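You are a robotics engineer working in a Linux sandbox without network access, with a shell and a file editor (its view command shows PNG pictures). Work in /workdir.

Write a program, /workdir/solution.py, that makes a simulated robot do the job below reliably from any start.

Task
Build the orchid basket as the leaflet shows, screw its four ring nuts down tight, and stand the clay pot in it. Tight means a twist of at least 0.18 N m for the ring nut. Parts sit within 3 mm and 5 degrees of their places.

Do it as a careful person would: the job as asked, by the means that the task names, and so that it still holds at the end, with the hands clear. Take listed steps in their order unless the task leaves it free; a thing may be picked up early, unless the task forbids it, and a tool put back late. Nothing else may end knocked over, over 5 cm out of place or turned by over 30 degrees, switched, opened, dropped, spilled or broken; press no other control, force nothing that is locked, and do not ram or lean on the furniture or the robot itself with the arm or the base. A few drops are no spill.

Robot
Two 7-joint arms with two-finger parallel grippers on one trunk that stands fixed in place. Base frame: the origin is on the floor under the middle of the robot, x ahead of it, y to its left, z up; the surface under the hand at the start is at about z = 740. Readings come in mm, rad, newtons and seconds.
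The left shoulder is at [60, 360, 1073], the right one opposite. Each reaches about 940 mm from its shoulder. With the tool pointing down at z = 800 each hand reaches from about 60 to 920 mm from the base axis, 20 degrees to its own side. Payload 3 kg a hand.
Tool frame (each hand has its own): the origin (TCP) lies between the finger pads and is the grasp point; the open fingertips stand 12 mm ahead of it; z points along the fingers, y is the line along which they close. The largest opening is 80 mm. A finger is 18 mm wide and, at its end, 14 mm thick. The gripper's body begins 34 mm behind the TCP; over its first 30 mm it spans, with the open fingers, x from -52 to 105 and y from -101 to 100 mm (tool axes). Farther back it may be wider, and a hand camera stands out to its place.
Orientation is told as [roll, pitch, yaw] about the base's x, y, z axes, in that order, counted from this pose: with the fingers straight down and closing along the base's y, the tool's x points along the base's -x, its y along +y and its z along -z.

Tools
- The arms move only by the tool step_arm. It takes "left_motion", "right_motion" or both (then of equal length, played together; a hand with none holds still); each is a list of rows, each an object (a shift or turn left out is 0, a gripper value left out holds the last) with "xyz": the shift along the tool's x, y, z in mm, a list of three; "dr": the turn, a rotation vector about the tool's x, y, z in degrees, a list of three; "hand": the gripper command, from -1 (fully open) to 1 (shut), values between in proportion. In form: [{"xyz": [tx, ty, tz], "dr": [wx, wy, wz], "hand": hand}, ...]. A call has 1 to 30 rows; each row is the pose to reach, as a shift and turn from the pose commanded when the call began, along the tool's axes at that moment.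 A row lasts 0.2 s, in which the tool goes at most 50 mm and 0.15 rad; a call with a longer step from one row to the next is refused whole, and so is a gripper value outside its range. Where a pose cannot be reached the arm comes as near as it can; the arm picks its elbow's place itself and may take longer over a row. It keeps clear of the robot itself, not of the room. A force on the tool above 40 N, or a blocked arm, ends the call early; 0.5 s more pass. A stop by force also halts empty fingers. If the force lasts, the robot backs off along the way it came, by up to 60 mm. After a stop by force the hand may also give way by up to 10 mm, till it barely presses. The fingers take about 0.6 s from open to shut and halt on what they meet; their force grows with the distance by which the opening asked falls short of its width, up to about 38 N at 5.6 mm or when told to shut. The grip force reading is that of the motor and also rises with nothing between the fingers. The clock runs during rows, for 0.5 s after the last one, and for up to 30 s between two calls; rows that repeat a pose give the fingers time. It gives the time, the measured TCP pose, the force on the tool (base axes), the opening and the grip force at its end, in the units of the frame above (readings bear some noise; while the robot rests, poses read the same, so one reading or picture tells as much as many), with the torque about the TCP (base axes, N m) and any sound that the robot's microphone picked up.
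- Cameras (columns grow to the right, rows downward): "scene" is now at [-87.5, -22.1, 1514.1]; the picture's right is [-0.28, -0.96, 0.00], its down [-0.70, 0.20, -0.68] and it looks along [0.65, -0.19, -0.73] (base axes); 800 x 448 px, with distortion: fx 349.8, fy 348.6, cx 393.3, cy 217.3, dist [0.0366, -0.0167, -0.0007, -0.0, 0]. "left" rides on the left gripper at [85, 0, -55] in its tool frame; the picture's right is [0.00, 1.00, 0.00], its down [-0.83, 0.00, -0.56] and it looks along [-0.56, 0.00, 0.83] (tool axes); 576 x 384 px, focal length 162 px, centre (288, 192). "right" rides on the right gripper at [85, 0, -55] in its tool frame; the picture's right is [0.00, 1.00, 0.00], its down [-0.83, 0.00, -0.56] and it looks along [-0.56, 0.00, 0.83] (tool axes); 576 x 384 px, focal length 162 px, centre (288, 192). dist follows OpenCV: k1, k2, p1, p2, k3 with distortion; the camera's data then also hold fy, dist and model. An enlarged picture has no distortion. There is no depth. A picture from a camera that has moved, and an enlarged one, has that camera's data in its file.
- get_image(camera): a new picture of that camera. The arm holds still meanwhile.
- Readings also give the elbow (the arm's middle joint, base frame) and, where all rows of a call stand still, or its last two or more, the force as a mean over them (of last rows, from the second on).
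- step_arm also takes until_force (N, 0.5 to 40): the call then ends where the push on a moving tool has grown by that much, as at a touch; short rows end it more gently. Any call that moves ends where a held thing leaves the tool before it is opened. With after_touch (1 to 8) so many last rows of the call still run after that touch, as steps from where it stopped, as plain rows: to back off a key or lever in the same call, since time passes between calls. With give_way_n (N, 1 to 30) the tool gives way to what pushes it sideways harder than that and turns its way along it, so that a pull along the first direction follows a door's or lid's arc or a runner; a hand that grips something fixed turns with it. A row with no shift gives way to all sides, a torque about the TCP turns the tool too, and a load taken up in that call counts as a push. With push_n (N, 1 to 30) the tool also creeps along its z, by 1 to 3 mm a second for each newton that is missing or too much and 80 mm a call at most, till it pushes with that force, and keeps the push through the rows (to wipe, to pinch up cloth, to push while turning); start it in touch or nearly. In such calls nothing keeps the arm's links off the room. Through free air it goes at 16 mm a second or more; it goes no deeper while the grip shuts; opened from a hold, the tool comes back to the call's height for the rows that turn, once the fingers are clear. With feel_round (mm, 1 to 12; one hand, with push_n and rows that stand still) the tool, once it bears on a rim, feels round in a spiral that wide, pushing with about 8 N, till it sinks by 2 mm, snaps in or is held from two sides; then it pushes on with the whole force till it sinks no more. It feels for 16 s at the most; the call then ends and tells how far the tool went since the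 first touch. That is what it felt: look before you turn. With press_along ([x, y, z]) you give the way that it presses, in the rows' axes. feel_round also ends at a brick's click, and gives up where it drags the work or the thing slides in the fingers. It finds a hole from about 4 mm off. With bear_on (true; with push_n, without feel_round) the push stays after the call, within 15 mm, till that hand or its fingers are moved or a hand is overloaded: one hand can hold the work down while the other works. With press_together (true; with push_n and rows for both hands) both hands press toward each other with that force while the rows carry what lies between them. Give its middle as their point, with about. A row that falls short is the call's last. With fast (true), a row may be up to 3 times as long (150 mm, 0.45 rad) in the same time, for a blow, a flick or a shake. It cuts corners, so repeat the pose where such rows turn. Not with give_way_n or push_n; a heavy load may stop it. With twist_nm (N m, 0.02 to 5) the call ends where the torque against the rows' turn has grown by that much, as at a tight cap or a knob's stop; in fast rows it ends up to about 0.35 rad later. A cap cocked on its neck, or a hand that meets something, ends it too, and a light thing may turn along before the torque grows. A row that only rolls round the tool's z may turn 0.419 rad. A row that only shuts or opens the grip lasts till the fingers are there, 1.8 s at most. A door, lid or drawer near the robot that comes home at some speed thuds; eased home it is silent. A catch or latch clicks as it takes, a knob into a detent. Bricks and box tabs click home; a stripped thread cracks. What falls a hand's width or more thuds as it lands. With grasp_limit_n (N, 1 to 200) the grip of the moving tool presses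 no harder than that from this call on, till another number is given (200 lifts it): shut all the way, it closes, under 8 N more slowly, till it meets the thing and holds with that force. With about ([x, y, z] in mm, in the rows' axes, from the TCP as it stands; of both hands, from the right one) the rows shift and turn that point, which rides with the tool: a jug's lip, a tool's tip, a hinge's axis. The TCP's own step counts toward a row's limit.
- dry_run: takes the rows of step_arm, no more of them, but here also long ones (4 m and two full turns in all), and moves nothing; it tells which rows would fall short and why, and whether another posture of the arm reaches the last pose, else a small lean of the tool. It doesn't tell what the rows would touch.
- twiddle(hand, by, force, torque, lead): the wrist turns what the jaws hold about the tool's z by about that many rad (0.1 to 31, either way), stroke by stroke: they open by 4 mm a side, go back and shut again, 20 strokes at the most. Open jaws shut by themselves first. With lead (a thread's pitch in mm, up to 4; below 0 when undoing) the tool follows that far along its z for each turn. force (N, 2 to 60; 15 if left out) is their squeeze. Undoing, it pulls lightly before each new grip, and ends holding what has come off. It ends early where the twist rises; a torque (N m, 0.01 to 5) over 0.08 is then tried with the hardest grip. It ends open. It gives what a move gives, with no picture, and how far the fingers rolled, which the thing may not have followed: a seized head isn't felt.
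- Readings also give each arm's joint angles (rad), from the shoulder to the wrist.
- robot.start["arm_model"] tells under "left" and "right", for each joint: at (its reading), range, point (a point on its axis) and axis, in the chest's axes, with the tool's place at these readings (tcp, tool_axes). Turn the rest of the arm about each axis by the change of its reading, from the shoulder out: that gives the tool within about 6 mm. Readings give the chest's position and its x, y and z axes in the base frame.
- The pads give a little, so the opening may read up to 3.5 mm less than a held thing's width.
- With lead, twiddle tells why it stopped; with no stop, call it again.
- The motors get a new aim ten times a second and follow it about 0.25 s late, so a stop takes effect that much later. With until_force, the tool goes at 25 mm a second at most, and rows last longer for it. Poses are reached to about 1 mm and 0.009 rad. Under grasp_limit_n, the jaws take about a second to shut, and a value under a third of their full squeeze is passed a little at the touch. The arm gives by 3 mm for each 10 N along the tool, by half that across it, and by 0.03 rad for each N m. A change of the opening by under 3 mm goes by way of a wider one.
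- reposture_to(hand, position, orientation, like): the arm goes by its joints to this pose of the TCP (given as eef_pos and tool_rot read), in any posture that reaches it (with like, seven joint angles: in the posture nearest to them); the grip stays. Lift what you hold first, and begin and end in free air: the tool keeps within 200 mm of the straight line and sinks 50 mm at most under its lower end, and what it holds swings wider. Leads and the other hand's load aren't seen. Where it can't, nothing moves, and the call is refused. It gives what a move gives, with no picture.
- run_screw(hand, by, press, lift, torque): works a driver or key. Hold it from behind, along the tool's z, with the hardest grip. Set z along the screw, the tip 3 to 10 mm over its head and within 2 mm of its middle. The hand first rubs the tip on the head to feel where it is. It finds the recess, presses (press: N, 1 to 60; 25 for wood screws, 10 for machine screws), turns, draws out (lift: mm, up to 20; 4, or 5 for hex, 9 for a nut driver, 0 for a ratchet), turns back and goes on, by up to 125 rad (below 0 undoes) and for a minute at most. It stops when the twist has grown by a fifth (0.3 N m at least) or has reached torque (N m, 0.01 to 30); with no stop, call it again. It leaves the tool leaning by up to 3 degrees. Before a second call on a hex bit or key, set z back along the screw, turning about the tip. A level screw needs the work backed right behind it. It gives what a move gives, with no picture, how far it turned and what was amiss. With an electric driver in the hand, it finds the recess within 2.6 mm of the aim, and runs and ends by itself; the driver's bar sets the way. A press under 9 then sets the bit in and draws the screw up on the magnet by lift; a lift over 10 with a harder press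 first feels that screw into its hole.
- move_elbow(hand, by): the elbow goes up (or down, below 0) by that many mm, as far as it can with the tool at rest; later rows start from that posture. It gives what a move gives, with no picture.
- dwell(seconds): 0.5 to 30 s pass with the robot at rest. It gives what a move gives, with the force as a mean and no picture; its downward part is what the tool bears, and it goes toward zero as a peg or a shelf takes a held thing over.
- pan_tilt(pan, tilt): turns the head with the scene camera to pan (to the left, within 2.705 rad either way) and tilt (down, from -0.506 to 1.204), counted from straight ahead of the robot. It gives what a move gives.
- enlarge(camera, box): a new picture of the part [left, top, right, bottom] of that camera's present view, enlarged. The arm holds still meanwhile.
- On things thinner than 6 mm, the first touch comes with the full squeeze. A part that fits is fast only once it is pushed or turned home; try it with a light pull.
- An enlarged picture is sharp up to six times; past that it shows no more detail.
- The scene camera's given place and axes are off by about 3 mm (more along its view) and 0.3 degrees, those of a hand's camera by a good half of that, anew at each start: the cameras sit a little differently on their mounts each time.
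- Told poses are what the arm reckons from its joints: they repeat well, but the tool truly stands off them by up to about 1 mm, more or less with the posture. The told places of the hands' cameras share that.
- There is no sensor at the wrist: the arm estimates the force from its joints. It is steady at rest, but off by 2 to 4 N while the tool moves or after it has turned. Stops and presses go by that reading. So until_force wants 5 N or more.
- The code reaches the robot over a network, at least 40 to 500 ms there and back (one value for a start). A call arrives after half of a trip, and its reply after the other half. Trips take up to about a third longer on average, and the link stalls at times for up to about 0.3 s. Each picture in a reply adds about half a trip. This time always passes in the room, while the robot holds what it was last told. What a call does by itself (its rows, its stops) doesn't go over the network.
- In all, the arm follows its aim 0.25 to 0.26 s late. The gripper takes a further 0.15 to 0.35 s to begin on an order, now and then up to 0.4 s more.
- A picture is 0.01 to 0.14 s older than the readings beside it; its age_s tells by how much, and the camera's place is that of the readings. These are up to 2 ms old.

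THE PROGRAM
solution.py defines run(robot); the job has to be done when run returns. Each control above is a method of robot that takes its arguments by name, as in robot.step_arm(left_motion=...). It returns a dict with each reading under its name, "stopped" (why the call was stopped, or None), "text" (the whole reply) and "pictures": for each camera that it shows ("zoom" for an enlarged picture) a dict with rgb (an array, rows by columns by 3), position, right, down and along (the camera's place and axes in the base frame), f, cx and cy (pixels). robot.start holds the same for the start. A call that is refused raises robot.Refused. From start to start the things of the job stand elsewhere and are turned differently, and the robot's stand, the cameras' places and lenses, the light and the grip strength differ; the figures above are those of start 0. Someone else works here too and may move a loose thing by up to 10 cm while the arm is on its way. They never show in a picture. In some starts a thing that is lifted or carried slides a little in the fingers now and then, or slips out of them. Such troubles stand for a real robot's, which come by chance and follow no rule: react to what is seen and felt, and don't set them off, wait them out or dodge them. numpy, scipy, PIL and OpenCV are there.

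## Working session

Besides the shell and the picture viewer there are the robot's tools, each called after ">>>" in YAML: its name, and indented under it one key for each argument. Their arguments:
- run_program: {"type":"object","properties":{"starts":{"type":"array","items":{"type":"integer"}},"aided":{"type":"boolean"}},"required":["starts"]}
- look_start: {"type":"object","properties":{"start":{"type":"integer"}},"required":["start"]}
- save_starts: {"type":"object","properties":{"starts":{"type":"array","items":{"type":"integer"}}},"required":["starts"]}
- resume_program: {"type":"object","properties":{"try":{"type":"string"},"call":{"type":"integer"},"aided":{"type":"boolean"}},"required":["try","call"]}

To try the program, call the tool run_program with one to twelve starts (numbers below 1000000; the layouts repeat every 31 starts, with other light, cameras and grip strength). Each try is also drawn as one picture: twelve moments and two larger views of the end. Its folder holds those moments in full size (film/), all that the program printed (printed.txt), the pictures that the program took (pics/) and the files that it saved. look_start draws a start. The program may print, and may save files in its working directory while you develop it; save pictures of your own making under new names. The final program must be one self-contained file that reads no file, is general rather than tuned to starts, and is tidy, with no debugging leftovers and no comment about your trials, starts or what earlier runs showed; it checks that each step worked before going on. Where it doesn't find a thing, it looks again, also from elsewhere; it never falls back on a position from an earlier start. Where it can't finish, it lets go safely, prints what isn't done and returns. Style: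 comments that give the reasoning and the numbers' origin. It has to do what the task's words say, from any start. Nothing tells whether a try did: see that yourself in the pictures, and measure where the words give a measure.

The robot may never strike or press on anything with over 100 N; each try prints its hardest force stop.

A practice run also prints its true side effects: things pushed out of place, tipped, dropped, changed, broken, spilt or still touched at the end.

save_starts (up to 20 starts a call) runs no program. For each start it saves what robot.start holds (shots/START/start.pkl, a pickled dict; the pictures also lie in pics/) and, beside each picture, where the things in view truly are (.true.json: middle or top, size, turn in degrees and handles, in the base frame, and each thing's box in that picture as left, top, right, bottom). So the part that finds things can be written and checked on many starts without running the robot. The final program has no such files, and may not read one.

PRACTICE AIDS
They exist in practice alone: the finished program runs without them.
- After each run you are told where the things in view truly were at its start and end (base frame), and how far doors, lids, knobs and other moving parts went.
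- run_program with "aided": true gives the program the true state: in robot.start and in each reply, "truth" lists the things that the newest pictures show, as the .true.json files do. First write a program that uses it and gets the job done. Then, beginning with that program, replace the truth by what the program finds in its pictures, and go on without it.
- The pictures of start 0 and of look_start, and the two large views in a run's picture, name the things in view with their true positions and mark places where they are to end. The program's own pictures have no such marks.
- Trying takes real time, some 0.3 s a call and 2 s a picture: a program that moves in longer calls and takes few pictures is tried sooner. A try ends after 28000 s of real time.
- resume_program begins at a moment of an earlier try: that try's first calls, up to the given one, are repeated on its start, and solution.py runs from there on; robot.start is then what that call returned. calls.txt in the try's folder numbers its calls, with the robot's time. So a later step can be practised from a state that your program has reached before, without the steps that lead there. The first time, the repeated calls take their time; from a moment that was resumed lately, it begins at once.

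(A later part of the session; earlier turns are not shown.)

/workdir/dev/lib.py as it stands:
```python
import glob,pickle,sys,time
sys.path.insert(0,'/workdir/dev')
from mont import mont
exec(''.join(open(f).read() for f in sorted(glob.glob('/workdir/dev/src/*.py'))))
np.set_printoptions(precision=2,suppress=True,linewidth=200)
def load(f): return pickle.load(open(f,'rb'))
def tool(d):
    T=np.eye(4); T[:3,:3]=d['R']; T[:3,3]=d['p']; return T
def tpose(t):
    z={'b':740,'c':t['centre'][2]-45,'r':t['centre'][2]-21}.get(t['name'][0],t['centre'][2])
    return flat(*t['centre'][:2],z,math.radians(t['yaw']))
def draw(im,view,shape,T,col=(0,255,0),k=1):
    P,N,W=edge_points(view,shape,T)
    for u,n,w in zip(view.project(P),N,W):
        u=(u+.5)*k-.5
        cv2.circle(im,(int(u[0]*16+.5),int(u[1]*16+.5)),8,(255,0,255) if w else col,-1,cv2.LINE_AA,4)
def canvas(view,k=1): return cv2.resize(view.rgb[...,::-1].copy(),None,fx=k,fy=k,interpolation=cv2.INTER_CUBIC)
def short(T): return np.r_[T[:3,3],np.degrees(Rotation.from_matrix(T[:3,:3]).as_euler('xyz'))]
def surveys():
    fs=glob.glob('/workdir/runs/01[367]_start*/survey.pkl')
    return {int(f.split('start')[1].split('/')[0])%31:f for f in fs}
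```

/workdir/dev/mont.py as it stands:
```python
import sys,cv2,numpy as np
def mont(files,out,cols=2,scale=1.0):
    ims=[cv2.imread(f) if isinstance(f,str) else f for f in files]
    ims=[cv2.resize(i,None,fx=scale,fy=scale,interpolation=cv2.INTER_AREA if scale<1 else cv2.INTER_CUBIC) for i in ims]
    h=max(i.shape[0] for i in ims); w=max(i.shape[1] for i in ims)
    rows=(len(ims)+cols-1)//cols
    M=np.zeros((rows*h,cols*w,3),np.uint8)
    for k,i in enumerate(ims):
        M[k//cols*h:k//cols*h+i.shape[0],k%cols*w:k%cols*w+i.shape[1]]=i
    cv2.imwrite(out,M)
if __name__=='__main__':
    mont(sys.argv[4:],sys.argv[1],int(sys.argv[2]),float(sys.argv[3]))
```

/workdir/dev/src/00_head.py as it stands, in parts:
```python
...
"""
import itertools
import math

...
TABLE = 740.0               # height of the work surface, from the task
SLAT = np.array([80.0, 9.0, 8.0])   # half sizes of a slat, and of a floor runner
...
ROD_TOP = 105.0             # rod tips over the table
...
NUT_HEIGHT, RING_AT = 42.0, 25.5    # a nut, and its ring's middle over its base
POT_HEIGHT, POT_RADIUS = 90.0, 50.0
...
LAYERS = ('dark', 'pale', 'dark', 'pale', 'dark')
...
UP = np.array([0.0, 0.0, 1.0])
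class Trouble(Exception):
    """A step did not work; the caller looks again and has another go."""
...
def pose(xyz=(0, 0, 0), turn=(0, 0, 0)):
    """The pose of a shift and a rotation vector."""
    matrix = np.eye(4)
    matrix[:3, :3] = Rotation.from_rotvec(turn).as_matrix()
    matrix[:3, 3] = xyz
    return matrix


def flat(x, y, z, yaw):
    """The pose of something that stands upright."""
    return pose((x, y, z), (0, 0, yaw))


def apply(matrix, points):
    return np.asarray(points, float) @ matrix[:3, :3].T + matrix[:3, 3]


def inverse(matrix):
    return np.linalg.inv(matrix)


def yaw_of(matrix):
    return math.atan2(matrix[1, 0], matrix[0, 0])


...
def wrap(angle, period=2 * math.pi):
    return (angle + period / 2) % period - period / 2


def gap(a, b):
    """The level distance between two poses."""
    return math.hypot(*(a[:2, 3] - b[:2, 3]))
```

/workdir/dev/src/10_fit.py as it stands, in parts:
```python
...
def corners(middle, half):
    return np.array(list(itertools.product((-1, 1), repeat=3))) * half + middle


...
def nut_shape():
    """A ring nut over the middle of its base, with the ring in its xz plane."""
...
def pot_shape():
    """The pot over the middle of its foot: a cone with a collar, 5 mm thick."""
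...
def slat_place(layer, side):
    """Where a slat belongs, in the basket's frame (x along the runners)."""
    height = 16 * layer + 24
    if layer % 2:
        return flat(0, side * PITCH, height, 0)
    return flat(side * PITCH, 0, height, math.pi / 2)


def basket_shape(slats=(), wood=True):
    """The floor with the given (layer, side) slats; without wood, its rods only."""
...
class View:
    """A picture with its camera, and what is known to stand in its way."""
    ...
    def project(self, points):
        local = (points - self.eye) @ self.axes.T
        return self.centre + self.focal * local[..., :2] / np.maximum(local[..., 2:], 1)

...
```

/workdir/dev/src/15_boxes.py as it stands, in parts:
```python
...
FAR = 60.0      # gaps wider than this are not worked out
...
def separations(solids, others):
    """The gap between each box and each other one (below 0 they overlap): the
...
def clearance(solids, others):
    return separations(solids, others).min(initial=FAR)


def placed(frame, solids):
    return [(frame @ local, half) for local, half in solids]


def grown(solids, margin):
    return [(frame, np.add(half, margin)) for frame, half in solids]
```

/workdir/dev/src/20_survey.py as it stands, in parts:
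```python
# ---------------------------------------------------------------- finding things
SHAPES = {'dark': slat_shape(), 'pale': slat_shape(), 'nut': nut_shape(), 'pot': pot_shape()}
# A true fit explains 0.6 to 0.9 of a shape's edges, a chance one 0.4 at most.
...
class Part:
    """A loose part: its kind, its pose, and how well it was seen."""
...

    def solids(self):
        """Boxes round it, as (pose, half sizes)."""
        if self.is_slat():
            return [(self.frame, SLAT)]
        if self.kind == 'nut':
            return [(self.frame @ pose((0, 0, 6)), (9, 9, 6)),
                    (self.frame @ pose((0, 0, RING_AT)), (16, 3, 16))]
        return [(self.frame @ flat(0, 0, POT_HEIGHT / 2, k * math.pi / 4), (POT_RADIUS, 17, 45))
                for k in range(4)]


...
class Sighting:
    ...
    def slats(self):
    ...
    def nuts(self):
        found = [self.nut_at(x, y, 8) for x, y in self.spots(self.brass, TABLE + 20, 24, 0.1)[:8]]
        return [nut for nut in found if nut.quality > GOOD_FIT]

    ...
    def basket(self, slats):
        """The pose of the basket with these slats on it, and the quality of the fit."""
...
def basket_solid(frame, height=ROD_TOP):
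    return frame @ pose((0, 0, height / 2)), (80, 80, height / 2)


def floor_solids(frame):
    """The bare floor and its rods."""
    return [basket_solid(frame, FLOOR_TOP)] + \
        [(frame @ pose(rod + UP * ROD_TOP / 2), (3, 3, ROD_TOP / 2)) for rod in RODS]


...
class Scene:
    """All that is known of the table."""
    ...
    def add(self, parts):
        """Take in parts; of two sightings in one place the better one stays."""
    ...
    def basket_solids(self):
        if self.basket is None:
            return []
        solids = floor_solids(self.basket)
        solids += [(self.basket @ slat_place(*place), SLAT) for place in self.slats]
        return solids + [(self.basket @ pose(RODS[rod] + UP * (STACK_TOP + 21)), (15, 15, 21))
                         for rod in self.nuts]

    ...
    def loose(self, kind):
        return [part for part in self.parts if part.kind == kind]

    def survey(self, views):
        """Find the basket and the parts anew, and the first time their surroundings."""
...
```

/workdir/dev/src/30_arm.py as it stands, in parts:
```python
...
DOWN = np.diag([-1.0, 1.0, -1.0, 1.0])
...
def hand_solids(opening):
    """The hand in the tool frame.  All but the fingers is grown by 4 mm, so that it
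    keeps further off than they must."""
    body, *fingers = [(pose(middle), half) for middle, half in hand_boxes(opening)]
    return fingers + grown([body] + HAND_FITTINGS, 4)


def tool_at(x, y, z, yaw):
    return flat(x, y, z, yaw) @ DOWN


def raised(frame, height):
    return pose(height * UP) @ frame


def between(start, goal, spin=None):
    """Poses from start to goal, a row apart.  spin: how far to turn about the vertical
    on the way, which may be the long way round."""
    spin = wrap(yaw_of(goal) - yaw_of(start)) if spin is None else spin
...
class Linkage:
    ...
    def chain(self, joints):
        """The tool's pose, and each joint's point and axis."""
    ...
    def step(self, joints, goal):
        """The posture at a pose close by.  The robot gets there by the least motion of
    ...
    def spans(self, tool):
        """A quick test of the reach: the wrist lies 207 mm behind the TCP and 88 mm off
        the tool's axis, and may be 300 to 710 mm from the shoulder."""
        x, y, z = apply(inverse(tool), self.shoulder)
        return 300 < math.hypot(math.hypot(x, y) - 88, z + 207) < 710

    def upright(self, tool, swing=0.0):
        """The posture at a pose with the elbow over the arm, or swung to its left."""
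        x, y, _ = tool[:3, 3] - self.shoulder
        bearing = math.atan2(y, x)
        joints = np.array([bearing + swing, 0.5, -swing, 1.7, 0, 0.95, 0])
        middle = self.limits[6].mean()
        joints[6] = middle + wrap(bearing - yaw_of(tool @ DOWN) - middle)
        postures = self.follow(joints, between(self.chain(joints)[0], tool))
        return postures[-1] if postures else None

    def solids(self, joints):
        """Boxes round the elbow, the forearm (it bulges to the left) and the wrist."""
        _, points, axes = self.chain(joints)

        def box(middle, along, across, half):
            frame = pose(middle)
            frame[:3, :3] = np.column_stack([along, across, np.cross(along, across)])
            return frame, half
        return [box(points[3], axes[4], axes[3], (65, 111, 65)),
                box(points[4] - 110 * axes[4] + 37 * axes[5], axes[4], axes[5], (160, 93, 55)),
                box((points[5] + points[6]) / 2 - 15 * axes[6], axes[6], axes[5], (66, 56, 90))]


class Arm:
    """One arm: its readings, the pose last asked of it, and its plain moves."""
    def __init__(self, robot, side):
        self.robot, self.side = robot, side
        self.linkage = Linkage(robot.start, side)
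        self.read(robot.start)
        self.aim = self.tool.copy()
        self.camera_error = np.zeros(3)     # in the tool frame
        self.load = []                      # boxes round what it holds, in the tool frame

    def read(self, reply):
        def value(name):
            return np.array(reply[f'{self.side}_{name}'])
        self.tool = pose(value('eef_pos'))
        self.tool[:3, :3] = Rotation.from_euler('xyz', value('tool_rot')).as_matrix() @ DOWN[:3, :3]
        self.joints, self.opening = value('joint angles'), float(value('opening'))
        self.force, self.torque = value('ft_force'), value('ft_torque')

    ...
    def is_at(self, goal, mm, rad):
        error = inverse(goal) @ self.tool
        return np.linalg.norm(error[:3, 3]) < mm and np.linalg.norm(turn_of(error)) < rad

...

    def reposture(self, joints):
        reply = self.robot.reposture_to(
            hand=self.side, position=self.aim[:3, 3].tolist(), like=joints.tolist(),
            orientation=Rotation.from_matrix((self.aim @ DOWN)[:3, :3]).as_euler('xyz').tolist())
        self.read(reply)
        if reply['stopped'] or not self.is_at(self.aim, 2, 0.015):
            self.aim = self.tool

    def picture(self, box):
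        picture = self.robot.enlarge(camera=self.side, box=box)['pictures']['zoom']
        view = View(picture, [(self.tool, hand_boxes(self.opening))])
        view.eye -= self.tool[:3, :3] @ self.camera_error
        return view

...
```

View /workdir/v/m1.png

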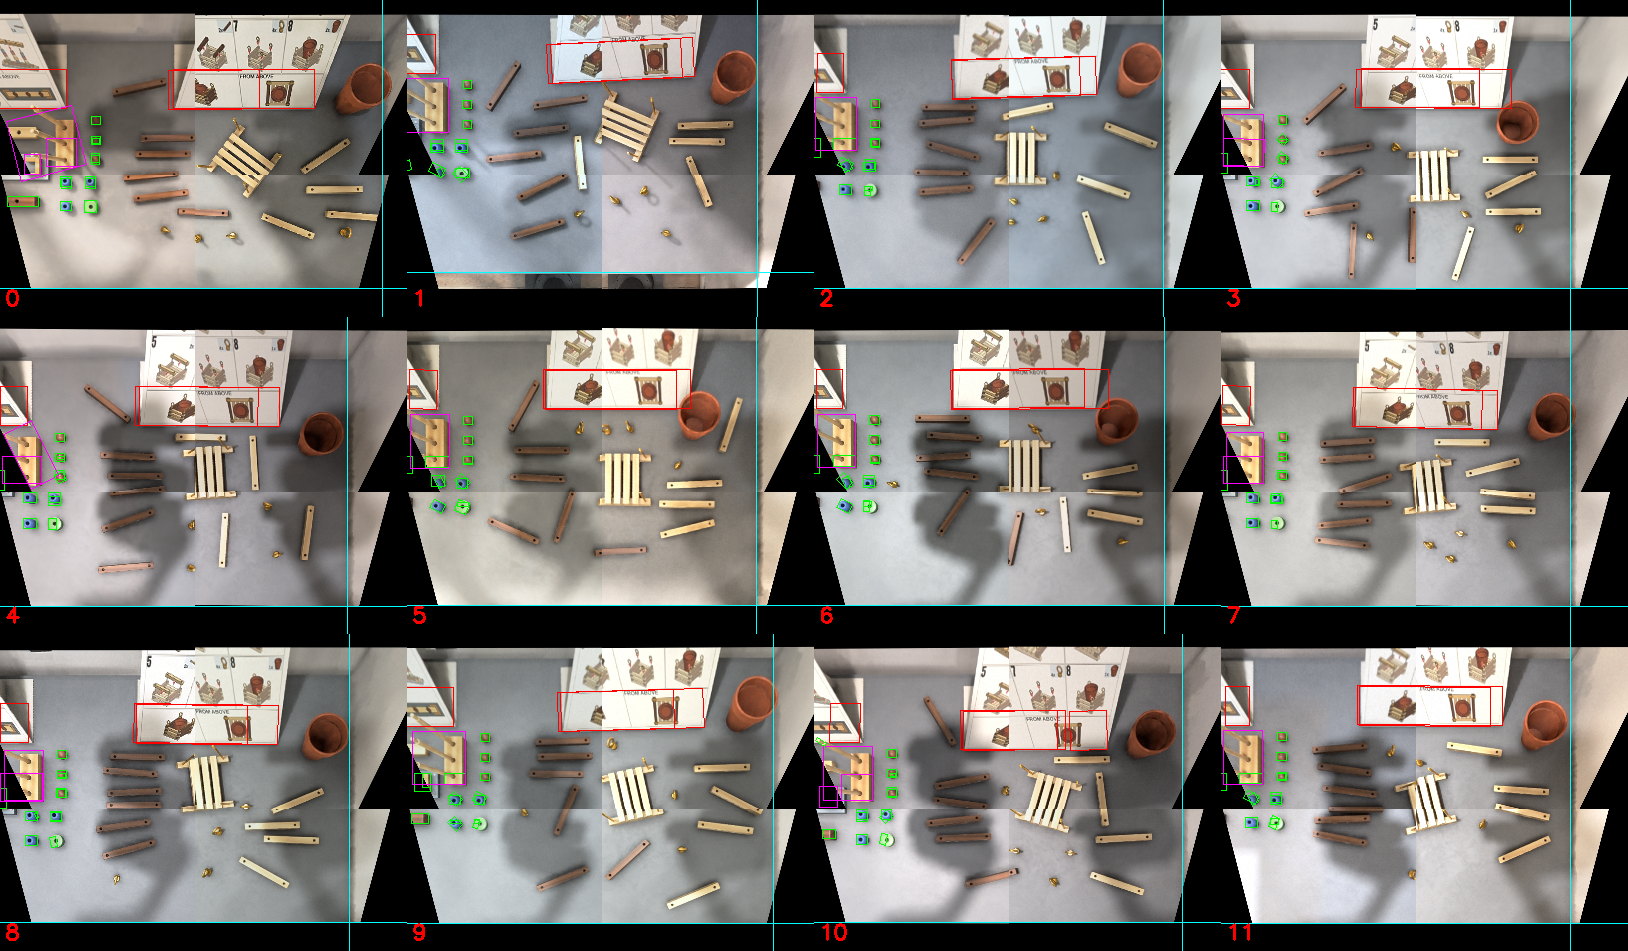

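View /workdir/start0/pics/000_scene.png

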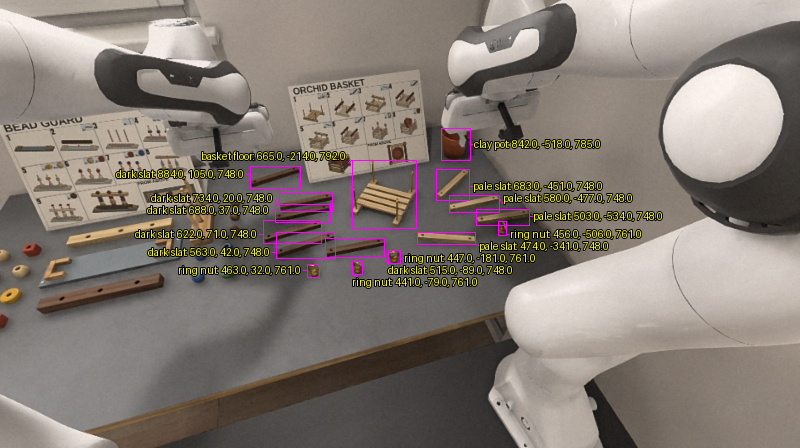

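```bash
cd /workdir/dev; python - <<'E'
import re
p='src/15_boxes.py'; s=open(p).read()
s=s.replace('''def placed(frame, solids):''','''def clearances(groups, others):
    """The clearance of each of several lists of boxes."""
    gaps = separations([solid for group in groups for solid in group], others).min(1, initial=FAR)
    starts = np.cumsum([0] + [len(group) for group in groups])[:-1]
    return np.minimum.reduceat(gaps, starts) if groups else gaps


def placed(frame, solids):''')
open(p,'w').write(s)
p='src/20_survey.py'; s=open(p).read()
s=s.replace("""'nut': nut_shape(), 'pot': pot_shape()}""","""'nut': nut_shape(), 'pot': pot_shape(),
          'floor': basket_shape()}""")
s=s.replace("""        if self.kind == 'nut':
            return [(self.frame @ pose((0, 0, 6))""","""        if self.kind == 'floor':
            return floor_solids(self.frame)
        if self.kind == 'nut':
            return [(self.frame @ pose((0, 0, 6))""")
open(p,'w').write(s)
p='src/30_arm.py'; s=open(p).read()
s=s.replace("""        postures = self.follow(joints, between(self.chain(joints)[0], tool))
""","""        postures = self.follow(joints, between(self.chain(joints)[0], tool)[::-3][::-1])
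""")
s=s.replace('''def raised(frame, height):
    return pose(height * UP) @ frame
''','''def raised(frame, height):
    return pose(height * UP) @ frame


def at_height(frame, z):
    return raised(frame, z - frame[2, 3])
''')
old=s[s.index("    def reposture(self, joints):"):s.index("    def picture(self, box):")]
new='''    def reposture(self, joints):
        """Swing the elbow, in steps so small that the tool hardly leaves its place."""
        orientation = Rotation.from_matrix((self.aim @ DOWN)[:3, :3]).as_euler('xyz').tolist()
        count = math.ceil(np.abs(joints - self.joints).max() / 0.35)
        for like in np.linspace(self.joints, joints, count + 1)[1:]:
            reply = self.robot.reposture_to(hand=self.side, position=self.aim[:3, 3].tolist(),
                                            orientation=orientation, like=like.tolist())
            self.read(reply)
            if reply['stopped']:
                self.aim = self.tool
                raise Trouble(f'the {self.side} elbow did not swing ({reply["stopped"]})')

'''
s=s.replace(old,new)
open(p,'w').write(s)
E
cat > src/35_grasps.py <<'E'
# ---------------------------------------------------------------- ways to take a part
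RESTING = {'dark': SLAT[2], 'pale': SLAT[2], 'nut': 0, 'pot': 0, 'floor': 0}    # origin heights
FLIPS = (0, math.pi)
FINGERS = 6     # so many of the hand's boxes, the first ones, are its fingers


class Grasp:
    """A way to take a part, in the part's own frame.

    The fingers close across heading at point, with the hand pitched about the line
    on which they close.  They may come rolled or twisted, as shutting turns the part
    into line: tool is the pose to go to, hold the one after shutting.
    With a pull the fingers stay open, and rake the part along by that shift.
    """

    def __init__(self, cost, point, heading, opening, pitch=0, roll=0, twist=0, pull=None):
        self.cost, self.opening, self.pull = cost, opening, pull
        base, lean = flat(*point, heading), pose(turn=(0, pitch, 0)) @ DOWN
        self.hold = base @ lean
        self.tool = base @ pose(turn=(0, 0, twist)) @ pose(turn=(roll, 0, 0)) @ lean
        self.hand = placed(self.tool, hand_solids(opening))
        self.solids = list(self.hand)
        if pull is not None:
            for share in (0.33, 0.67, 1):
                self.solids += placed(pose(share * pull), self.hand)
            self.solids.append((pose(pull / 2), SLAT + np.abs(pull) / 2))


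def tip_depth(pitch):
    """How far the lowest edge of a pitched finger lies under the TCP."""
    return 12 * math.cos(pitch) + 9.5 * abs(math.sin(pitch))


def slat_grasps():
    """Only an upright hand near the middle fits between the rods; one rod then passes
    inside the camera, which leaves more room with the hand 4 to 14 mm off toward it.
    The fingertips stay 3.5 mm over the table, and open by 4.5 mm a side, or by 2.5."""
    def grasp(along, flip, opening, pitch=0):
        point = (-along * math.cos(flip), 0, 3.5 - SLAT[2] + tip_depth(pitch))
        return Grasp(abs(along) / 10 + 8 * abs(pitch) + (27 - opening), point, flip, opening, pitch)
    direct = [grasp(*choice) for choice in itertools.product((4, 14), FLIPS, (27, 23))]
    other = [grasp(*choice) for choice in itertools.product(
        (0, -30, 30, -48, 48, -62, 62), FLIPS, (27, 23), (0, -0.25, 0.25, -0.5, 0.5, -0.7, 0.7))]
    return direct, other


def slat_rakes():
    """The hand is 200 mm wide along its closing line but slim across it.  So where a
    slat lies along the leaflet or the wall, or out of reach, the open fingers dip 8 mm
    behind it and pull.  They lean over its edge, which keeps it from rolling."""
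    rakes = []
    for side, flip, tilt, along, length in itertools.product(
            (-1, 1), (-1, 1), (0.12, 0.3, 0.5, 0.7), (0, -25, 25), (40, 70, 100, 130, 160)):
        edge = SLAT[1] + 3 + 8 * math.tan(tilt)
        behind = edge + 9.5 * math.cos(tilt) - 12 * math.sin(tilt)
        rakes.append(Grasp(length / 20 + 4 * tilt + abs(along) / 10,
                           (along, side * behind, tip_depth(tilt)), side * flip * math.pi / 2, 56,
                           pitch=-flip * tilt, pull=np.array([0, -side * length, 0.0])))
    return rakes


def nut_grasps():
    """The pads lie flat on the ring.  From up to 0.5 rad askew they turn it into line;
    from further they may pinch it on edge, which will do to set it down elsewhere."""
    def grasp(flip, twist, pitch=0):
        return Grasp(4 * abs(twist) + 8 * abs(pitch), (0, 0, RING_AT + 1.5), flip,
                     24 + 18 * abs(math.sin(twist)), pitch, twist=twist)
    direct = [grasp(*choice) for choice in itertools.product(FLIPS, np.linspace(-0.5, 0.5, 5))]
    other = [grasp(*choice) for choice in itertools.product(
        FLIPS, np.linspace(-1.5, 1.5, 13), (0, -0.3, 0.3, -0.6, 0.6))]
    return direct, other


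def pot_grasps():
    """The pot is wider than the hand opens, so it is held by its wall, just under the
    rim.  A hand that leans out from the pot tips it up off the table as it shuts."""
    def grasp(around, flip, roll, pitch=0):
        point = (-47.5 * math.sin(around), 47.5 * math.cos(around), POT_HEIGHT - 6)
        return Grasp(20 * roll + 12 * abs(pitch), point, around + flip, 24, pitch,
                     roll=-roll * math.cos(flip))
    choices = list(itertools.product(np.arange(24) * math.pi / 12, FLIPS, (0, 0.12, 0.24)))
    return ([grasp(*choice) for choice in choices],
            [grasp(*choice, pitch) for choice in choices for pitch in (0, -0.25, 0.25, -0.5, 0.5)])


def floor_grasps():
    """The floor hangs level from one rod if the fingers close along its diagonal."""
    return [Grasp(0, rod + (ROD_TOP - 25) * UP, math.atan2(rod[1], rod[0]) + flip + math.pi / 2, 24)
            for rod in RODS for flip in FLIPS]


@functools.lru_cache(maxsize=None)
def grasps_for(kind):
    """A kind's grasps by their use: 'direct' ones hold it as it goes on the basket,
    'other' ones will do to set it down elsewhere, and a 'rake' only pulls it."""
    if kind in LAYERS:
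        uses = [*slat_grasps(), slat_rakes()]
    elif kind == 'floor':
        uses = [[], floor_grasps(), []]
    else:
        uses = [*(nut_grasps() if kind == 'nut' else pot_grasps()), []]
    own = Part(kind, np.eye(4)).solids() + [(pose(-(RESTING[kind] + 50) * UP), (500, 500, 50))]
    return {use: [grasp for grasp in grasps if clearance(grasp.hand[FINGERS:], own) > 0]
            for use, grasps in zip(('direct', 'other', 'rake'), uses)}


E
cat > src/40_plan.py <<'E'
# ---------------------------------------------------------------- planning
HOVER = TABLE + 150     # the TCP's height for looking and travelling, over rods and pot
SWINGS = (0, 0.3, -0.3, 0.6, -0.6)      # of the elbow, about the line to the wrist
HEAD = (pose((-60, 0, 1450)), (130, 110, 170))      # the robot's own, round its camera


class Move:
    """A part, the arm and grasp to take it with, and where to set it down, if at all."""

    def __init__(self, arm, part, grasp, spot=None):
        self.arm, self.part, self.grasp, self.spot = arm, part, grasp, spot

    def tool(self):
        return self.part.frame @ self.grasp.tool

    def solids(self):
        return placed(self.part.frame, self.grasp.solids)


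def work_room(basket):
    """The room that the hands need at the basket: the fingers reach 22 mm beyond its
    sides, and the grippers' bodies, from 68 mm over the table on, 100 mm."""
    return [(basket @ pose(48 * UP), (102, 102, 48)), (basket @ pose(168 * UP), (180, 180, 100))]


def ways(start, goal, via):
    """Paths from start to goal, as lists of legs, the plainest first: straight or higher
    up, turning the short or the long way round, under way or at rest at via."""
    short = wrap(yaw_of(goal) - yaw_of(start))
    for rise, detour in itertools.product((None, 0, 50, 110), (False, True)):
        z = max(start[2, 3], goal[2, 3]) + (rise or 0)
        first, last = (end if rise is None else at_height(end, z) for end in (start, goal))
        up, down = between(start, first), between(last, goal)
        before, after = (tool_at(*via, z, yaw_of(end @ DOWN)) for end in (start, goal))
        for spin in (short, short - math.copysign(2 * math.pi, short)):
            if detour:
                yield [up + between(first, before), between(before, after, spin),
                       between(after, last) + down]
            else:
                yield [up + between(first, last, spin) + down]


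class Planner:
    """Works out grasps, free places and paths from what is known of the scene."""

    def __init__(self, scene, arms):
        self.scene, self.arms = scene, arms
        # Till the wall has been seen, it is taken to be just clear of the right arm.
        self.assumed_wall = min(arm.tool[1, 3] for arm in arms) - 125

    def room(self):
        """What must not be touched, grown by the error of its survey."""
        wall = self.assumed_wall if self.scene.wall is None else self.scene.wall
        return grown(self.scene.leaflets + self.scene.strangers, 3) \
            + [(pose((500, wall - 200, 1200)), (1500, 200, 1000))]

    def fixtures(self, part=None):
        """The room and the basket, unless that is the part to be moved."""
        moving = part is not None and part.kind == 'floor'
        return self.room() + ([] if moving else self.scene.basket_solids())

    def obstacles(self, part=None):
        return self.fixtures(part) + [solid for other in self.scene.parts if other is not part
                                      for solid in other.solids()]

    def reaches(self, arm, tool):
        """Whether the arm has a posture at a pose that keeps it clear of the room."""
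        if not arm.linkage.spans(tool):
            return False
        postures = (arm.linkage.upright(tool, swing) for swing in SWINGS)
        return any(joints is not None and clearance(arm.linkage.solids(joints), self.room()) > 5
                   for joints in postures)

    def moves(self, part, use, arms, others):
        """The grasps of one use that are clear of others and in reach, the best first."""
        grasps = [grasp for grasp in grasps_for(part.kind)[use]
                  if any(arm.linkage.spans(part.frame @ grasp.tool) for arm in arms)]
        gaps = clearances([grasp.solids for grasp in grasps], placed(inverse(part.frame), others))
        ranked = []
        for (grasp, room), arm in itertools.product(zip(grasps, gaps), arms):
            move = Move(arm, part, grasp)
            stretch = gap(move.tool(), pose(arm.linkage.shoulder))
            if room > 0.5:
                ranked.append((grasp.cost - 0.7 * min(room, 10) + abs(stretch - 550) / 60, move))
        for _, move in sorted(ranked, key=lambda entry: entry[0]):
            if self.reaches(move.arm, move.tool()):
                yield move

    def first_move(self, part, uses, arms, others):
        return next((move for use in uses for move in self.moves(part, use, arms, others)), None)

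    def free_spot(self, move, arms, keep_clear=()):
        """A pose near by where the move's part can be set down, with room for the
        fingers all round, and from where one of arms can take it directly."""
        part, others = move.part, self.obstacles(move.part) + list(keep_clear)
        spots = [flat(x, y, TABLE + RESTING[part.kind], yaw_of(part.frame) + turn)
                 for x in np.arange(self.scene.front + 90, 780, 30) for y in range(-440, 280, 30)
                 for turn in np.arange(-3, 5) * math.pi / 4]
        spots = [spot for spot in spots if move.arm.linkage.spans(spot @ move.grasp.hold)]
        # The pot is tall enough to hinder the hand at parts well away from it.
        extra = 50 if part.kind == 'pot' else 0
        outlines = [grown(Part(part.kind, spot).solids(), extra) for spot in spots]
        ranked = [(gap(spot, part.frame) + 25 * abs(wrap(yaw_of(spot) - yaw_of(part.frame)))
                   - 5 * min(room, 45), spot)
                  for spot, room in zip(spots, clearances(outlines, others)) if room + extra > 24]
        hand = hand_solids(move.grasp.opening)
        for _, spot in sorted(ranked, key=lambda entry: entry[0]):
            tool = spot @ move.grasp.hold
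            if clearance(placed(tool, hand), self.obstacles(part)) > 1 \
                    and self.first_move(Part(part.kind, spot), ['direct'], arms, grown(others, (8, 8, 0))) \
                    and self.reaches(move.arm, tool):
                return spot
        return None

    def shift(self, part, arms, keep_clear=(), depth=2):
        """The next move toward having a part where one of arms can take it directly:
        to carry it to a free spot, to rake it out, or to shift what is in its way."""
        others = self.obstacles(part)
        for move in itertools.islice(self.moves(part, 'other', self.arms, others), 3):
            move.spot = self.free_spot(move, arms, keep_clear)
            if move.spot is not None:
                return move
        for move in self.rakes(part, arms, others):
            return move
        if not depth:
            return None
        wishes = list(itertools.islice(self.moves(part, 'other', self.arms, self.fixtures()), 8)) \
            or list(itertools.islice(self.rakes(part, arms, self.fixtures()), 8))
        for wish in sorted(wishes, key=lambda wish: len(self.in_way(wish.solids(), part))):
            for other in self.in_way(wish.solids(), part):
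                move = self.shift(other, self.arms, [*keep_clear, *wish.solids()], depth - 1)
                if move:
                    return move
        return None

    def rakes(self, part, arms, others):
        """Rakes after which a slat can be taken, if possible directly."""
        for use, takers in (('direct', arms), ('other', self.arms)):
            verdicts = {}
            for move in self.moves(part, 'rake', self.arms, others):
                move.spot, key = part.frame @ pose(move.grasp.pull), move.grasp.pull[1]
                if key not in verdicts:
                    verdicts[key] = self.first_move(Part(part.kind, move.spot), [use], takers,
                                                    grown(others, (8, 8, 0)))
                if verdicts[key]:
                    yield move

    def in_way(self, solids, part=None):
        return [other for other in self.scene.parts
                if other is not part and clearance(other.solids(), solids) <= 0.5]

    def next_move(self, kind, arms):
        """How to go on with getting a part of this kind into the hand of one of arms.
        Parts near the basket go first, which makes room there."""
        parts = sorted(self.scene.loose(kind), key=lambda part: gap(part.frame, self.scene.basket))
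        moves = itertools.chain(
            (self.first_move(part, ['direct'], arms, self.obstacles(part)) for part in parts),
            (self.shift(part, arms, work_room(self.scene.basket), depth)
             for depth in (0, 2) for part in parts))
        return next(filter(None, moves), None)

    def workplace(self, basket):
        """Whether the basket stands well on the table there, with room for the hands,
        and with its rods, 93 mm out, in easy reach of both arms."""
        return all(380 < gap(basket, pose(arm.linkage.shoulder)) < 690 for arm in self.arms) \
            and basket[0, 3] > self.scene.front + 130 and abs(basket[1, 3]) < 150 \
            and clearance(work_room(basket), self.room()) > 5

    def basket_spot(self):
        """The workplace for the basket at which the fewest parts are in its way or could
        no longer be taken, and those parts."""
        spots = [flat(x, y, TABLE, yaw_of(self.scene.basket))
                 for x in range(400, 660, 15) for y in range(-135, 150, 15)]
        spots = [spot for spot in spots if self.workplace(spot)]
        if not spots:
            raise Trouble('there is no place for the basket that both arms reach')
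        towers = grown([basket_solid(spot) for spot in spots], 8)
        blocked = []
        for part in self.scene.parts:
            hands = [move.solids() for move in itertools.islice(
                self.moves(part, 'direct', self.arms, self.room()), 6)]
            shut_in = np.all([separations(hand, towers).min(0) < 0 for hand in hands], 0)
            under = clearances([work_room(spot) for spot in spots], part.solids()) < 0
            blocked.append(under | (shut_in & bool(hands)))
        blocked = np.array(blocked).reshape(-1, len(spots))
        best = np.argmin(blocked.sum(0) + [gap(spot, pose((520, 0, 0))) / 300 for spot in spots])
        return spots[best], list(itertools.compress(self.scene.parts, blocked[:, best]))

    def route(self, arm, goal, then=()):
        """Legs of a clear path to goal, from which the arm can go on through the poses
        then; each comes with the posture to take first, or None to keep the present one."""
        others = self.obstacles(arm.part) + [solid for other in self.arms if other is not arm
                                             for solid in other.solids()]
        hand = hand_solids(arm.opening if arm.part else 80) + arm.load()

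        def hand_room(poses):
            return clearances([placed(at, hand) for at in poses], others).min()

        def arm_room(postures):
            return clearance([solid for joints in postures for solid in arm.linkage.solids(joints)],
                             others + [HEAD])
        # Where an end of the path is itself tight, the rest may be as tight.
        hand_least = min(12, hand_room([arm.aim, goal])) - 1.5
        arm_least = min(0, arm_room([arm.joints]) - 3)
        via = (480, math.copysign(200, arm.linkage.shoulder[1]))
        for legs in ways(arm.aim, goal, via):
            if hand_room(sum(legs, [])) < hand_least:
                continue
            route, joints, at = [], arm.joints, arm.aim
            for leg in legs:
                path = leg + (list(then) if leg is legs[-1] else [])
                for swing in (None, *SWINGS):
                    first = joints if swing is None else arm.linkage.upright(at, swing)
                    if first is None or abs(first[6] - joints[6]) > 1.5:
                        continue
                    postures = arm.linkage.follow(first, path)
                    if postures and arm_room([first] + postures) > arm_least:
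                        route.append((None if swing is None else first, leg))
                        joints, at = postures[len(leg) - 1], leg[-1]
                        break
                else:
                    break
            else:
                return route
        return None


E
python - <<'E'
p='/workdir/dev/src/00_head.py'; s=open(p).read()
s=s.replace("import itertools\n","import functools\nimport itertools\n"); open(p,'w').write(s)
p='/workdir/dev/src/30_arm.py'; s=open(p).read()
s=s.replace("""        self.load = []                      # boxes round what it holds, in the tool frame
""","""        self.part, self.held = None, None   # what it holds, and its pose in the tool frame
""")
s=s.replace("""    def solids(self):
        return placed(self.tool""","""    def load(self):
        return Part(self.part.kind, self.held).solids() if self.part else []

    def solids(self):
        return placed(self.tool""")
open(p,'w').write(s)
E
cat > mock.py <<'E'
"""Kinematic mock of the whole job: plans and routes only."""
from lib import *
import multiprocessing as mp
class Rb: pass
def setup(l):
    r=Rb(); r.start=load(f'/workdir/shots/{l}/start.pkl')
    sc=Scene(); sc.__dict__.update(load(f'/workdir/v/sc{l}.pkl')); sc.parts=[Part(k,f) for k,f in sc.parts]
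    arms=[Arm(r,'left'),Arm(r,'right')]
    return sc,arms,Planner(sc,arms)
PARK={'left':tool_at(380,450,1050,0),'right':tool_at(380,-380,1100,0)}
def one(l):
    sc,arms,P=setup(l); out=[]; t0=time.time(); stat=dict(rep=0,det=0,rows=0,slow=0)
    def follow(a,poses):
        q=a.linkage.follow(a.joints,poses)
        if q is None: raise Trouble('follow')
        a.joints=q[-1]; a.aim=a.tool=poses[-1]; stat['rows']+=len(poses)
    def travel(a,goal,then=(),tag=''):
        for o in arms:
            if o is not a and not o.is_at(PARK[o.side],5,.05) and goal is not PARK[a.side]: travel(o,PARK[o.side],tag='park')
        t=time.time(); R=P.route(a,goal,then); stat['slow']=max(stat['slow'],time.time()-t)
        if R is None: return False if tag=='try' else (_ for _ in ()).throw(Trouble(f'no route {tag} {a.side} {short(a.aim).round()} -> {short(goal).round()}'))
        stat['det']+=len(R)>1
        for q,leg in R:
            if q is not None: a.joints=q; stat['rep']+=1
            follow(a,leg)
        return True
    def do(m):
        a=m.arm; T=m.tool(); H=at_height(T,HOVER); then=between(H,T)
        if m.grasp.pull is not None:
            E=m.spot@m.grasp.tool; then+=between(T,E)+between(E,at_height(E,HOVER))
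        travel(a,H,then,'pick '+m.part.kind); follow(a,then)
        if m.grasp.pull is not None: m.part.frame=m.spot; out.append(f'RAKE{m.part.kind[0]}{a.side[0]}{abs(m.grasp.pull[1]):.0f}'); return
        a.part,a.held=m.part,inverse(m.grasp.hold); a.opening=18; follow(a,between(T,H))
        if m.spot is not None:
            T=m.spot@m.grasp.hold; H=at_height(T,HOVER); travel(a,H,between(H,T),'put'); m.part.frame=m.spot; a.part=None
            out.append(f'shift:{m.part.kind[:2]}{a.side[0]}')
    def fetch(kind):
        for k in range(6):
            t=time.time(); m=P.next_move(kind,arms); stat['slow']=max(stat['slow'],time.time()-t)
            if m is None: raise Trouble(f'no move {kind} {[short(p.frame)[[0,1,5]].round().tolist() for p in sc.loose(kind)]}')
            do(m)
            if m.spot is None: return m
        raise Trouble('loop '+kind)
    try:
        for k in range(10):
            spot,bl=P.basket_spot() if k==0 else (spot,[p for p in bl if p in sc.parts and id(p) not in done])
            if k==0: done=set(); out.append(str(short(spot)[:2].round())+str(len(bl)))
            if not bl: break
            m=next(filter(None,(P.shift(p,arms,work_room(spot),d) for d in (0,2) for p in bl)),None)
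            if m is None: raise Trouble(f'blocker stuck {[(p.kind,short(p.frame)[[0,1,5]].round().tolist()) for p in bl]}')
            do(m)
            if m.grasp.pull is None: done.add(id(m.part))
        fl=Part('floor',sc.basket)
        m=next((m for m in P.moves(fl,'other',arms,P.obstacles(fl)) if P.reaches(m.arm,spot@m.grasp.hold)),None)
        if m is None: raise Trouble('floor')
        m.spot=spot; do(m); sc.basket=spot
        for layer,kind in enumerate(LAYERS):
            for side in (-1,1):
                m=fetch(kind); a=m.arm
                for flip in sorted(FLIPS,key=lambda f:abs(wrap(yaw_of(sc.basket@slat_place(layer,side)@flat(0,0,0,f)@m.grasp.hold)-yaw_of(a.aim)))):
                    T=sc.basket@slat_place(layer,side)@flat(0,0,0,flip)@m.grasp.hold; H=at_height(T,HOVER); V=H.copy(); V[:2,3]=sc.basket[:2,3]
                    if travel(a,V,between(V,H)+between(H,T),'try'): break
                else: raise Trouble('no route to basket')
                sc.parts.remove(m.part); a.part=None; sc.slats.append((layer,side))
        for rod in range(4):
            m=fetch('nut'); a=m.arm; x,y,_=apply(sc.basket,RODS[rod]); b=math.atan2(y-a.linkage.shoulder[1],x-a.linkage.shoulder[0])
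            H=tool_at(x,y,905,b+2.35); T=at_height(H,867)
            travel(a,H,between(H,T)+between(T,pose()@tool_at(x,y,867,b+2.35-math.pi),-math.pi),'nut'); sc.parts.remove(m.part); a.part=None; sc.nuts.append(rod)
        m=fetch('pot'); a=m.arm
        c=[sc.basket@flat(0,0,24,0)@flat(0,0,0,k-math.atan2(m.grasp.hold[1,3],m.grasp.hold[0,3])+math.pi/2)@m.grasp.hold for k in FLIPS]
        if not any(travel(a,at_height(T,985),between(at_height(T,985),T),'try') for T in c): raise Trouble('pot route')
        res='ok'
    except Trouble as e: res='FAIL '+str(e)
    return f'{l} {time.time()-t0:.0f}s slow {stat["slow"]:.0f} rep {stat["rep"]} det {stat["det"]} {" ".join(out)} {res}'
if __name__=='__main__':
    L=[int(a) for a in sys.argv[1:]] or range(31)
    with mp.Pool(2) as Pl:
        for r in Pl.imap(one,L): print(r,flush=True)
E
export OMP_NUM_THREADS=1 OPENBLAS_NUM_THREADS=1; time timeout 550 python mock.py 0 1 2 3
```

```text
0 3s slow 1 rep 1 det 0 [430. 120.]2 FAIL no route put left [ 562.   42.  890. -180.    0.  -83.] -> [ 375. -200.  890.  180.    0.   97.]
1 3s slow 1 rep 0 det 0 [490.  60.]3 FAIL no route pick dark left [ 489.  178. 1062.  180.    0.  180.] -> [ 465.  130.  890. -180.    0.  -73.]
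2 3s slow 1 rep 0 det 0 [430.  90.]2 shift:dar FAIL no route pick dark left [ 380.  450. 1050.  180.    0.  180.] -> [ 600.  127.  890. -180.   -7.    5.]
3 2s slow 1 rep 0 det 0 [520.   0.]2 FAIL no route pick dark left [ 603.  160. 1032.  180.   -0.  180.] -> [ 447.  -49.  890. -180.  -14.  178.]
real	0m6.936s
user	0m11.711s
sys	0m0.298s
```

```bash
cd /workdir/dev; cat > dbg.py <<'E'
from mock import *
import mock
orig=Planner.route
def route(self,arm,goal,then=()):
    r=orig(self,arm,goal,then)
    if r is None:
        others = self.obstacles(arm.part) + [s for o in self.arms if o is not arm for s in o.solids()]
        hand = hand_solids(arm.opening if arm.part else 80) + arm.load()
        print('FAIL',arm.side,short(arm.aim),short(goal),arm.joints,'ends',clearances([placed(a,hand) for a in (arm.aim,goal)],others),'arm',separations(arm.linkage.solids(arm.joints),others+[HEAD]).min(1))
        for k,legs in enumerate(ways(arm.aim,goal,(480,math.copysign(200,arm.linkage.shoulder[1])))):
            if k>3: break
            path=sum(legs,[])+list(then); j=arm.joints; n=0
            for p in path:
                q=arm.linkage.step(j,p)
                if q is None: break
                j=q; n+=1
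            Q=arm.linkage.follow(arm.joints,path[:n]) or [j]
            S=separations([s for q in Q for s in arm.linkage.solids(q)],others+[HEAD])
            print(k,len(path),n,j,'hand',clearances([placed(a,hand) for a in sum(legs,[])],others).min().round(),'arm',S.min().round(),np.unravel_index(S.argmin(),S.shape),len(others))
    return r
Planner.route=route
for l in sys.argv[1:]: print(one(int(l)))
E
python dbg.py 0 1 3; python -c "
from mock import *
sc,arms,P=setup(0); print(arms[0].linkage.limits.T, arms[1].linkage.limits.T)"
```

```text
FAIL left [ 561.57   41.53  890.   -180.      0.    -82.78] [ 375.06 -200.    890.    180.      0.     97.22] [-0.55  0.97  1.27  1.97 -1.07  1.11 -3.38] ends [60. 60.] arm [60. 60. 60.]
0 27 2 [-0.54  0.98  1.28  1.98 -1.09  1.12 -3.49] hand 60.0 arm 60.0 (np.int64(0), np.int64(0)) 60
1 27 27 [ 0.45  0.94  0.65  1.75 -0.81  0.74  0.09] hand 60.0 arm -14.0 (np.int64(79), np.int64(28)) 60
2 41 5 [-1.19  0.85  1.5   2.47 -1.11  0.99 -3.47] hand 60.0 arm 60.0 (np.int64(0), np.int64(0)) 60
3 41 41 [ 0.42  0.96  0.69  1.75 -0.85  0.76  0.11] hand 60.0 arm -16.0 (np.int64(121), np.int64(28)) 60
0 3s slow 1 rep 1 det 0 [430. 120.]2 FAIL no route put left [ 562.   42.  890. -180.    0.  -83.] -> [ 375. -200.  890.  180.    0.   97.]
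FAIL left [ 489.4  178.2 1061.6  180.     0.   180. ] [ 465.05  130.1   890.   -180.      0.    -73.02] [ 0.26 -0.23  0.13  2.35  0.04  1.02  0.37] ends [60. 60.] arm [60. 60. 60.]
0 18 11 [ 0.19 -0.02  0.3   2.5   0.01  0.66  1.92] hand 60.0 arm 60.0 (np.int64(0), np.int64(0)) 59
1 36 29 [ 0.54  0.04 -0.03  2.51  0.    0.59 -3.49] hand 60.0 arm 60.0 (np.int64(0), np.int64(0)) 59
2 24 13 [ 0.05 -0.3   0.3   2.4   0.1   1.02  1.86] hand 60.0 arm 60.0 (np.int64(0), np.int64(0)) 59
3 42 29 [ 0.72 -0.3  -0.34  2.4  -0.11  1.02 -3.39] hand 60.0 arm 60.0 (np.int64(0), np.int64(0)) 59
1 2s slow 1 rep 0 det 0 [490.  60.]3 FAIL no route pick dark left [ 489.  178. 1062.  180.    0.  180.] -> [ 465.  130.  890. -180.    0.  -73.]
FAIL left [ 602.7   160.3  1031.6   180.     -0.11  180.  ] [ 447.4   -49.03  890.   -180.    -14.32  178.4 ] [ 0.22  0.13  0.14  2.01 -0.02  1.    0.37] ends [60. 60.] arm [60. 60. 60.]
0 12 12 [ 0.51  0.68  0.27  1.99 -0.01  0.69  0.72] hand 60.0 arm -61.0 (np.int64(31), np.int64(19)) 60
1 50 11 [0.33 0.12 0.11 2.11 0.05 0.9  1.8 ] hand 60.0 arm 60.0 (np.int64(0), np.int64(0)) 60
2 16 16 [ 0.49  0.68  0.29  1.99 -0.03  0.69  0.73] hand 60.0 arm -62.0 (np.int64(43), np.int64(19)) 60
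3 59 15 [ 0.04 -0.26  0.32  2.45  0.1   0.94  1.85] hand 60.0 arm 60.0 (np.int64(0), np.int64(0)) 60
3 2s slow 1 rep 0 det 0 [520.   0.]2 FAIL no route pick dark left [ 603.  160. 1032.  180.   -0.  180.] -> [ 447.  -49.  890. -180.  -14.  178.]
[[-2.86 -1.73 -2.86  0.1  -2.86 -0.58 -3.65]
 [ 2.86  1.73  2.86  3.04  2.86  3.12  2.08]] [[-2.86 -1.73 -2.86  0.1  -2.86 -0.58 -3.65]
 [ 2.86  1.73  2.86  3.04  2.86  3.12  2.08]]
```

```bash
cd /workdir/dev; python -c "
from mock import *
sc,arms,P=setup(3); a=arms[0]; q=np.array([ 0.51 , 0.68,  0.27,  1.99 ,-0.01,  0.69,  0.72])
O=P.obstacles(); print(len(O),len(sc.leaflets),len(sc.strangers))
for F,h in a.linkage.solids(q)+O[17:21]: print(short(F),h)
print(a.linkage.chain(q))
"
```

```text
45 3 14
[ 276.44  213.73 1268.68 -160.12  -60.46  121.2 ] (65, 111, 65)
[ 486.    -10.58  871.16 -160.69  -60.46  121.2 ] (160, 93, 55)
[447.29 -20.35 898.07 -39.9  -75.27  -2.88] (66, 56, 90)
[ 500.  -727.9 1200.     0.     0.     0. ] (1500, 200, 1000)
[ 622.3  -119.09  752.     -0.      0.     92.55] (80, 80, 12.0)
[553.44 -56.08 792.5   -0.     0.    92.55] (3, 3, 52.5)
[685.31 -50.22 792.5   -0.     0.    92.55] (3, 3, 52.5)
(array([[ -0.97,   0.03,  -0.25, 443.35],
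       [  0.02,   1.  ,   0.01, -48.37],
       [  0.25,   0.01,  -0.97, 755.53],
       [  0.  ,   0.  ,   0.  ,   1.  ]]), array([[  59.76,  360.02, 1073.  ],
       [  59.76,  360.02, 1073.  ],
       [ 233.23,  263.13, 1318.71],
       [ 276.44,  213.73, 1268.68],
       [ 433.55,    8.61,  972.9 ],
       [ 433.55,    8.61,  972.9 ],
       [ 468.65,  -49.69,  852.27]]), array([[ 0.  ,  0.  , -1.  ],
       [ 0.49,  0.87,  0.  ],
       [-0.55,  0.31, -0.78],
       [ 0.65,  0.74, -0.17],
       [-0.26,  0.42,  0.87],
       [ 0.66,  0.73, -0.16],
       [ 0.25, -0.01,  0.97]]))
```

```bash
cd /workdir/dev; sed -i 's/box(points\[4\] - 110 \* axes\[4\] + 37/box(points[4] + 110 * axes[4] + 37/; s|/ 2 - 15 \* axes\[6\]|/ 2 + 15 * axes[6]|' src/30_arm.py; python -c "
from mock import *
ims=[]
for l in (0,7):
    sc,arms,P=setup(l); pic=load(f'/workdir/shots/{l}/start.pkl')['pictures']['scene']; v=View(pic); im=canvas(v)
    for a in arms:
        for k,(F,h) in enumerate(a.solids()):
            c=v.project(apply(F,corners((0,0,0),h)))
            for i in range(8):
                for b in (1,2,4):
                    if i&b: cv2.line(im,tuple(c[i].astype(int)),tuple(c[i^b].astype(int)),[(0,255,0),(0,0,255),(255,0,0)][k%3] if k>=12 else (0,255,255),1)
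    ims.append(im)
mont(ims,'/workdir/v/m1.png',2,1)
"
```

```text
(no output)
```

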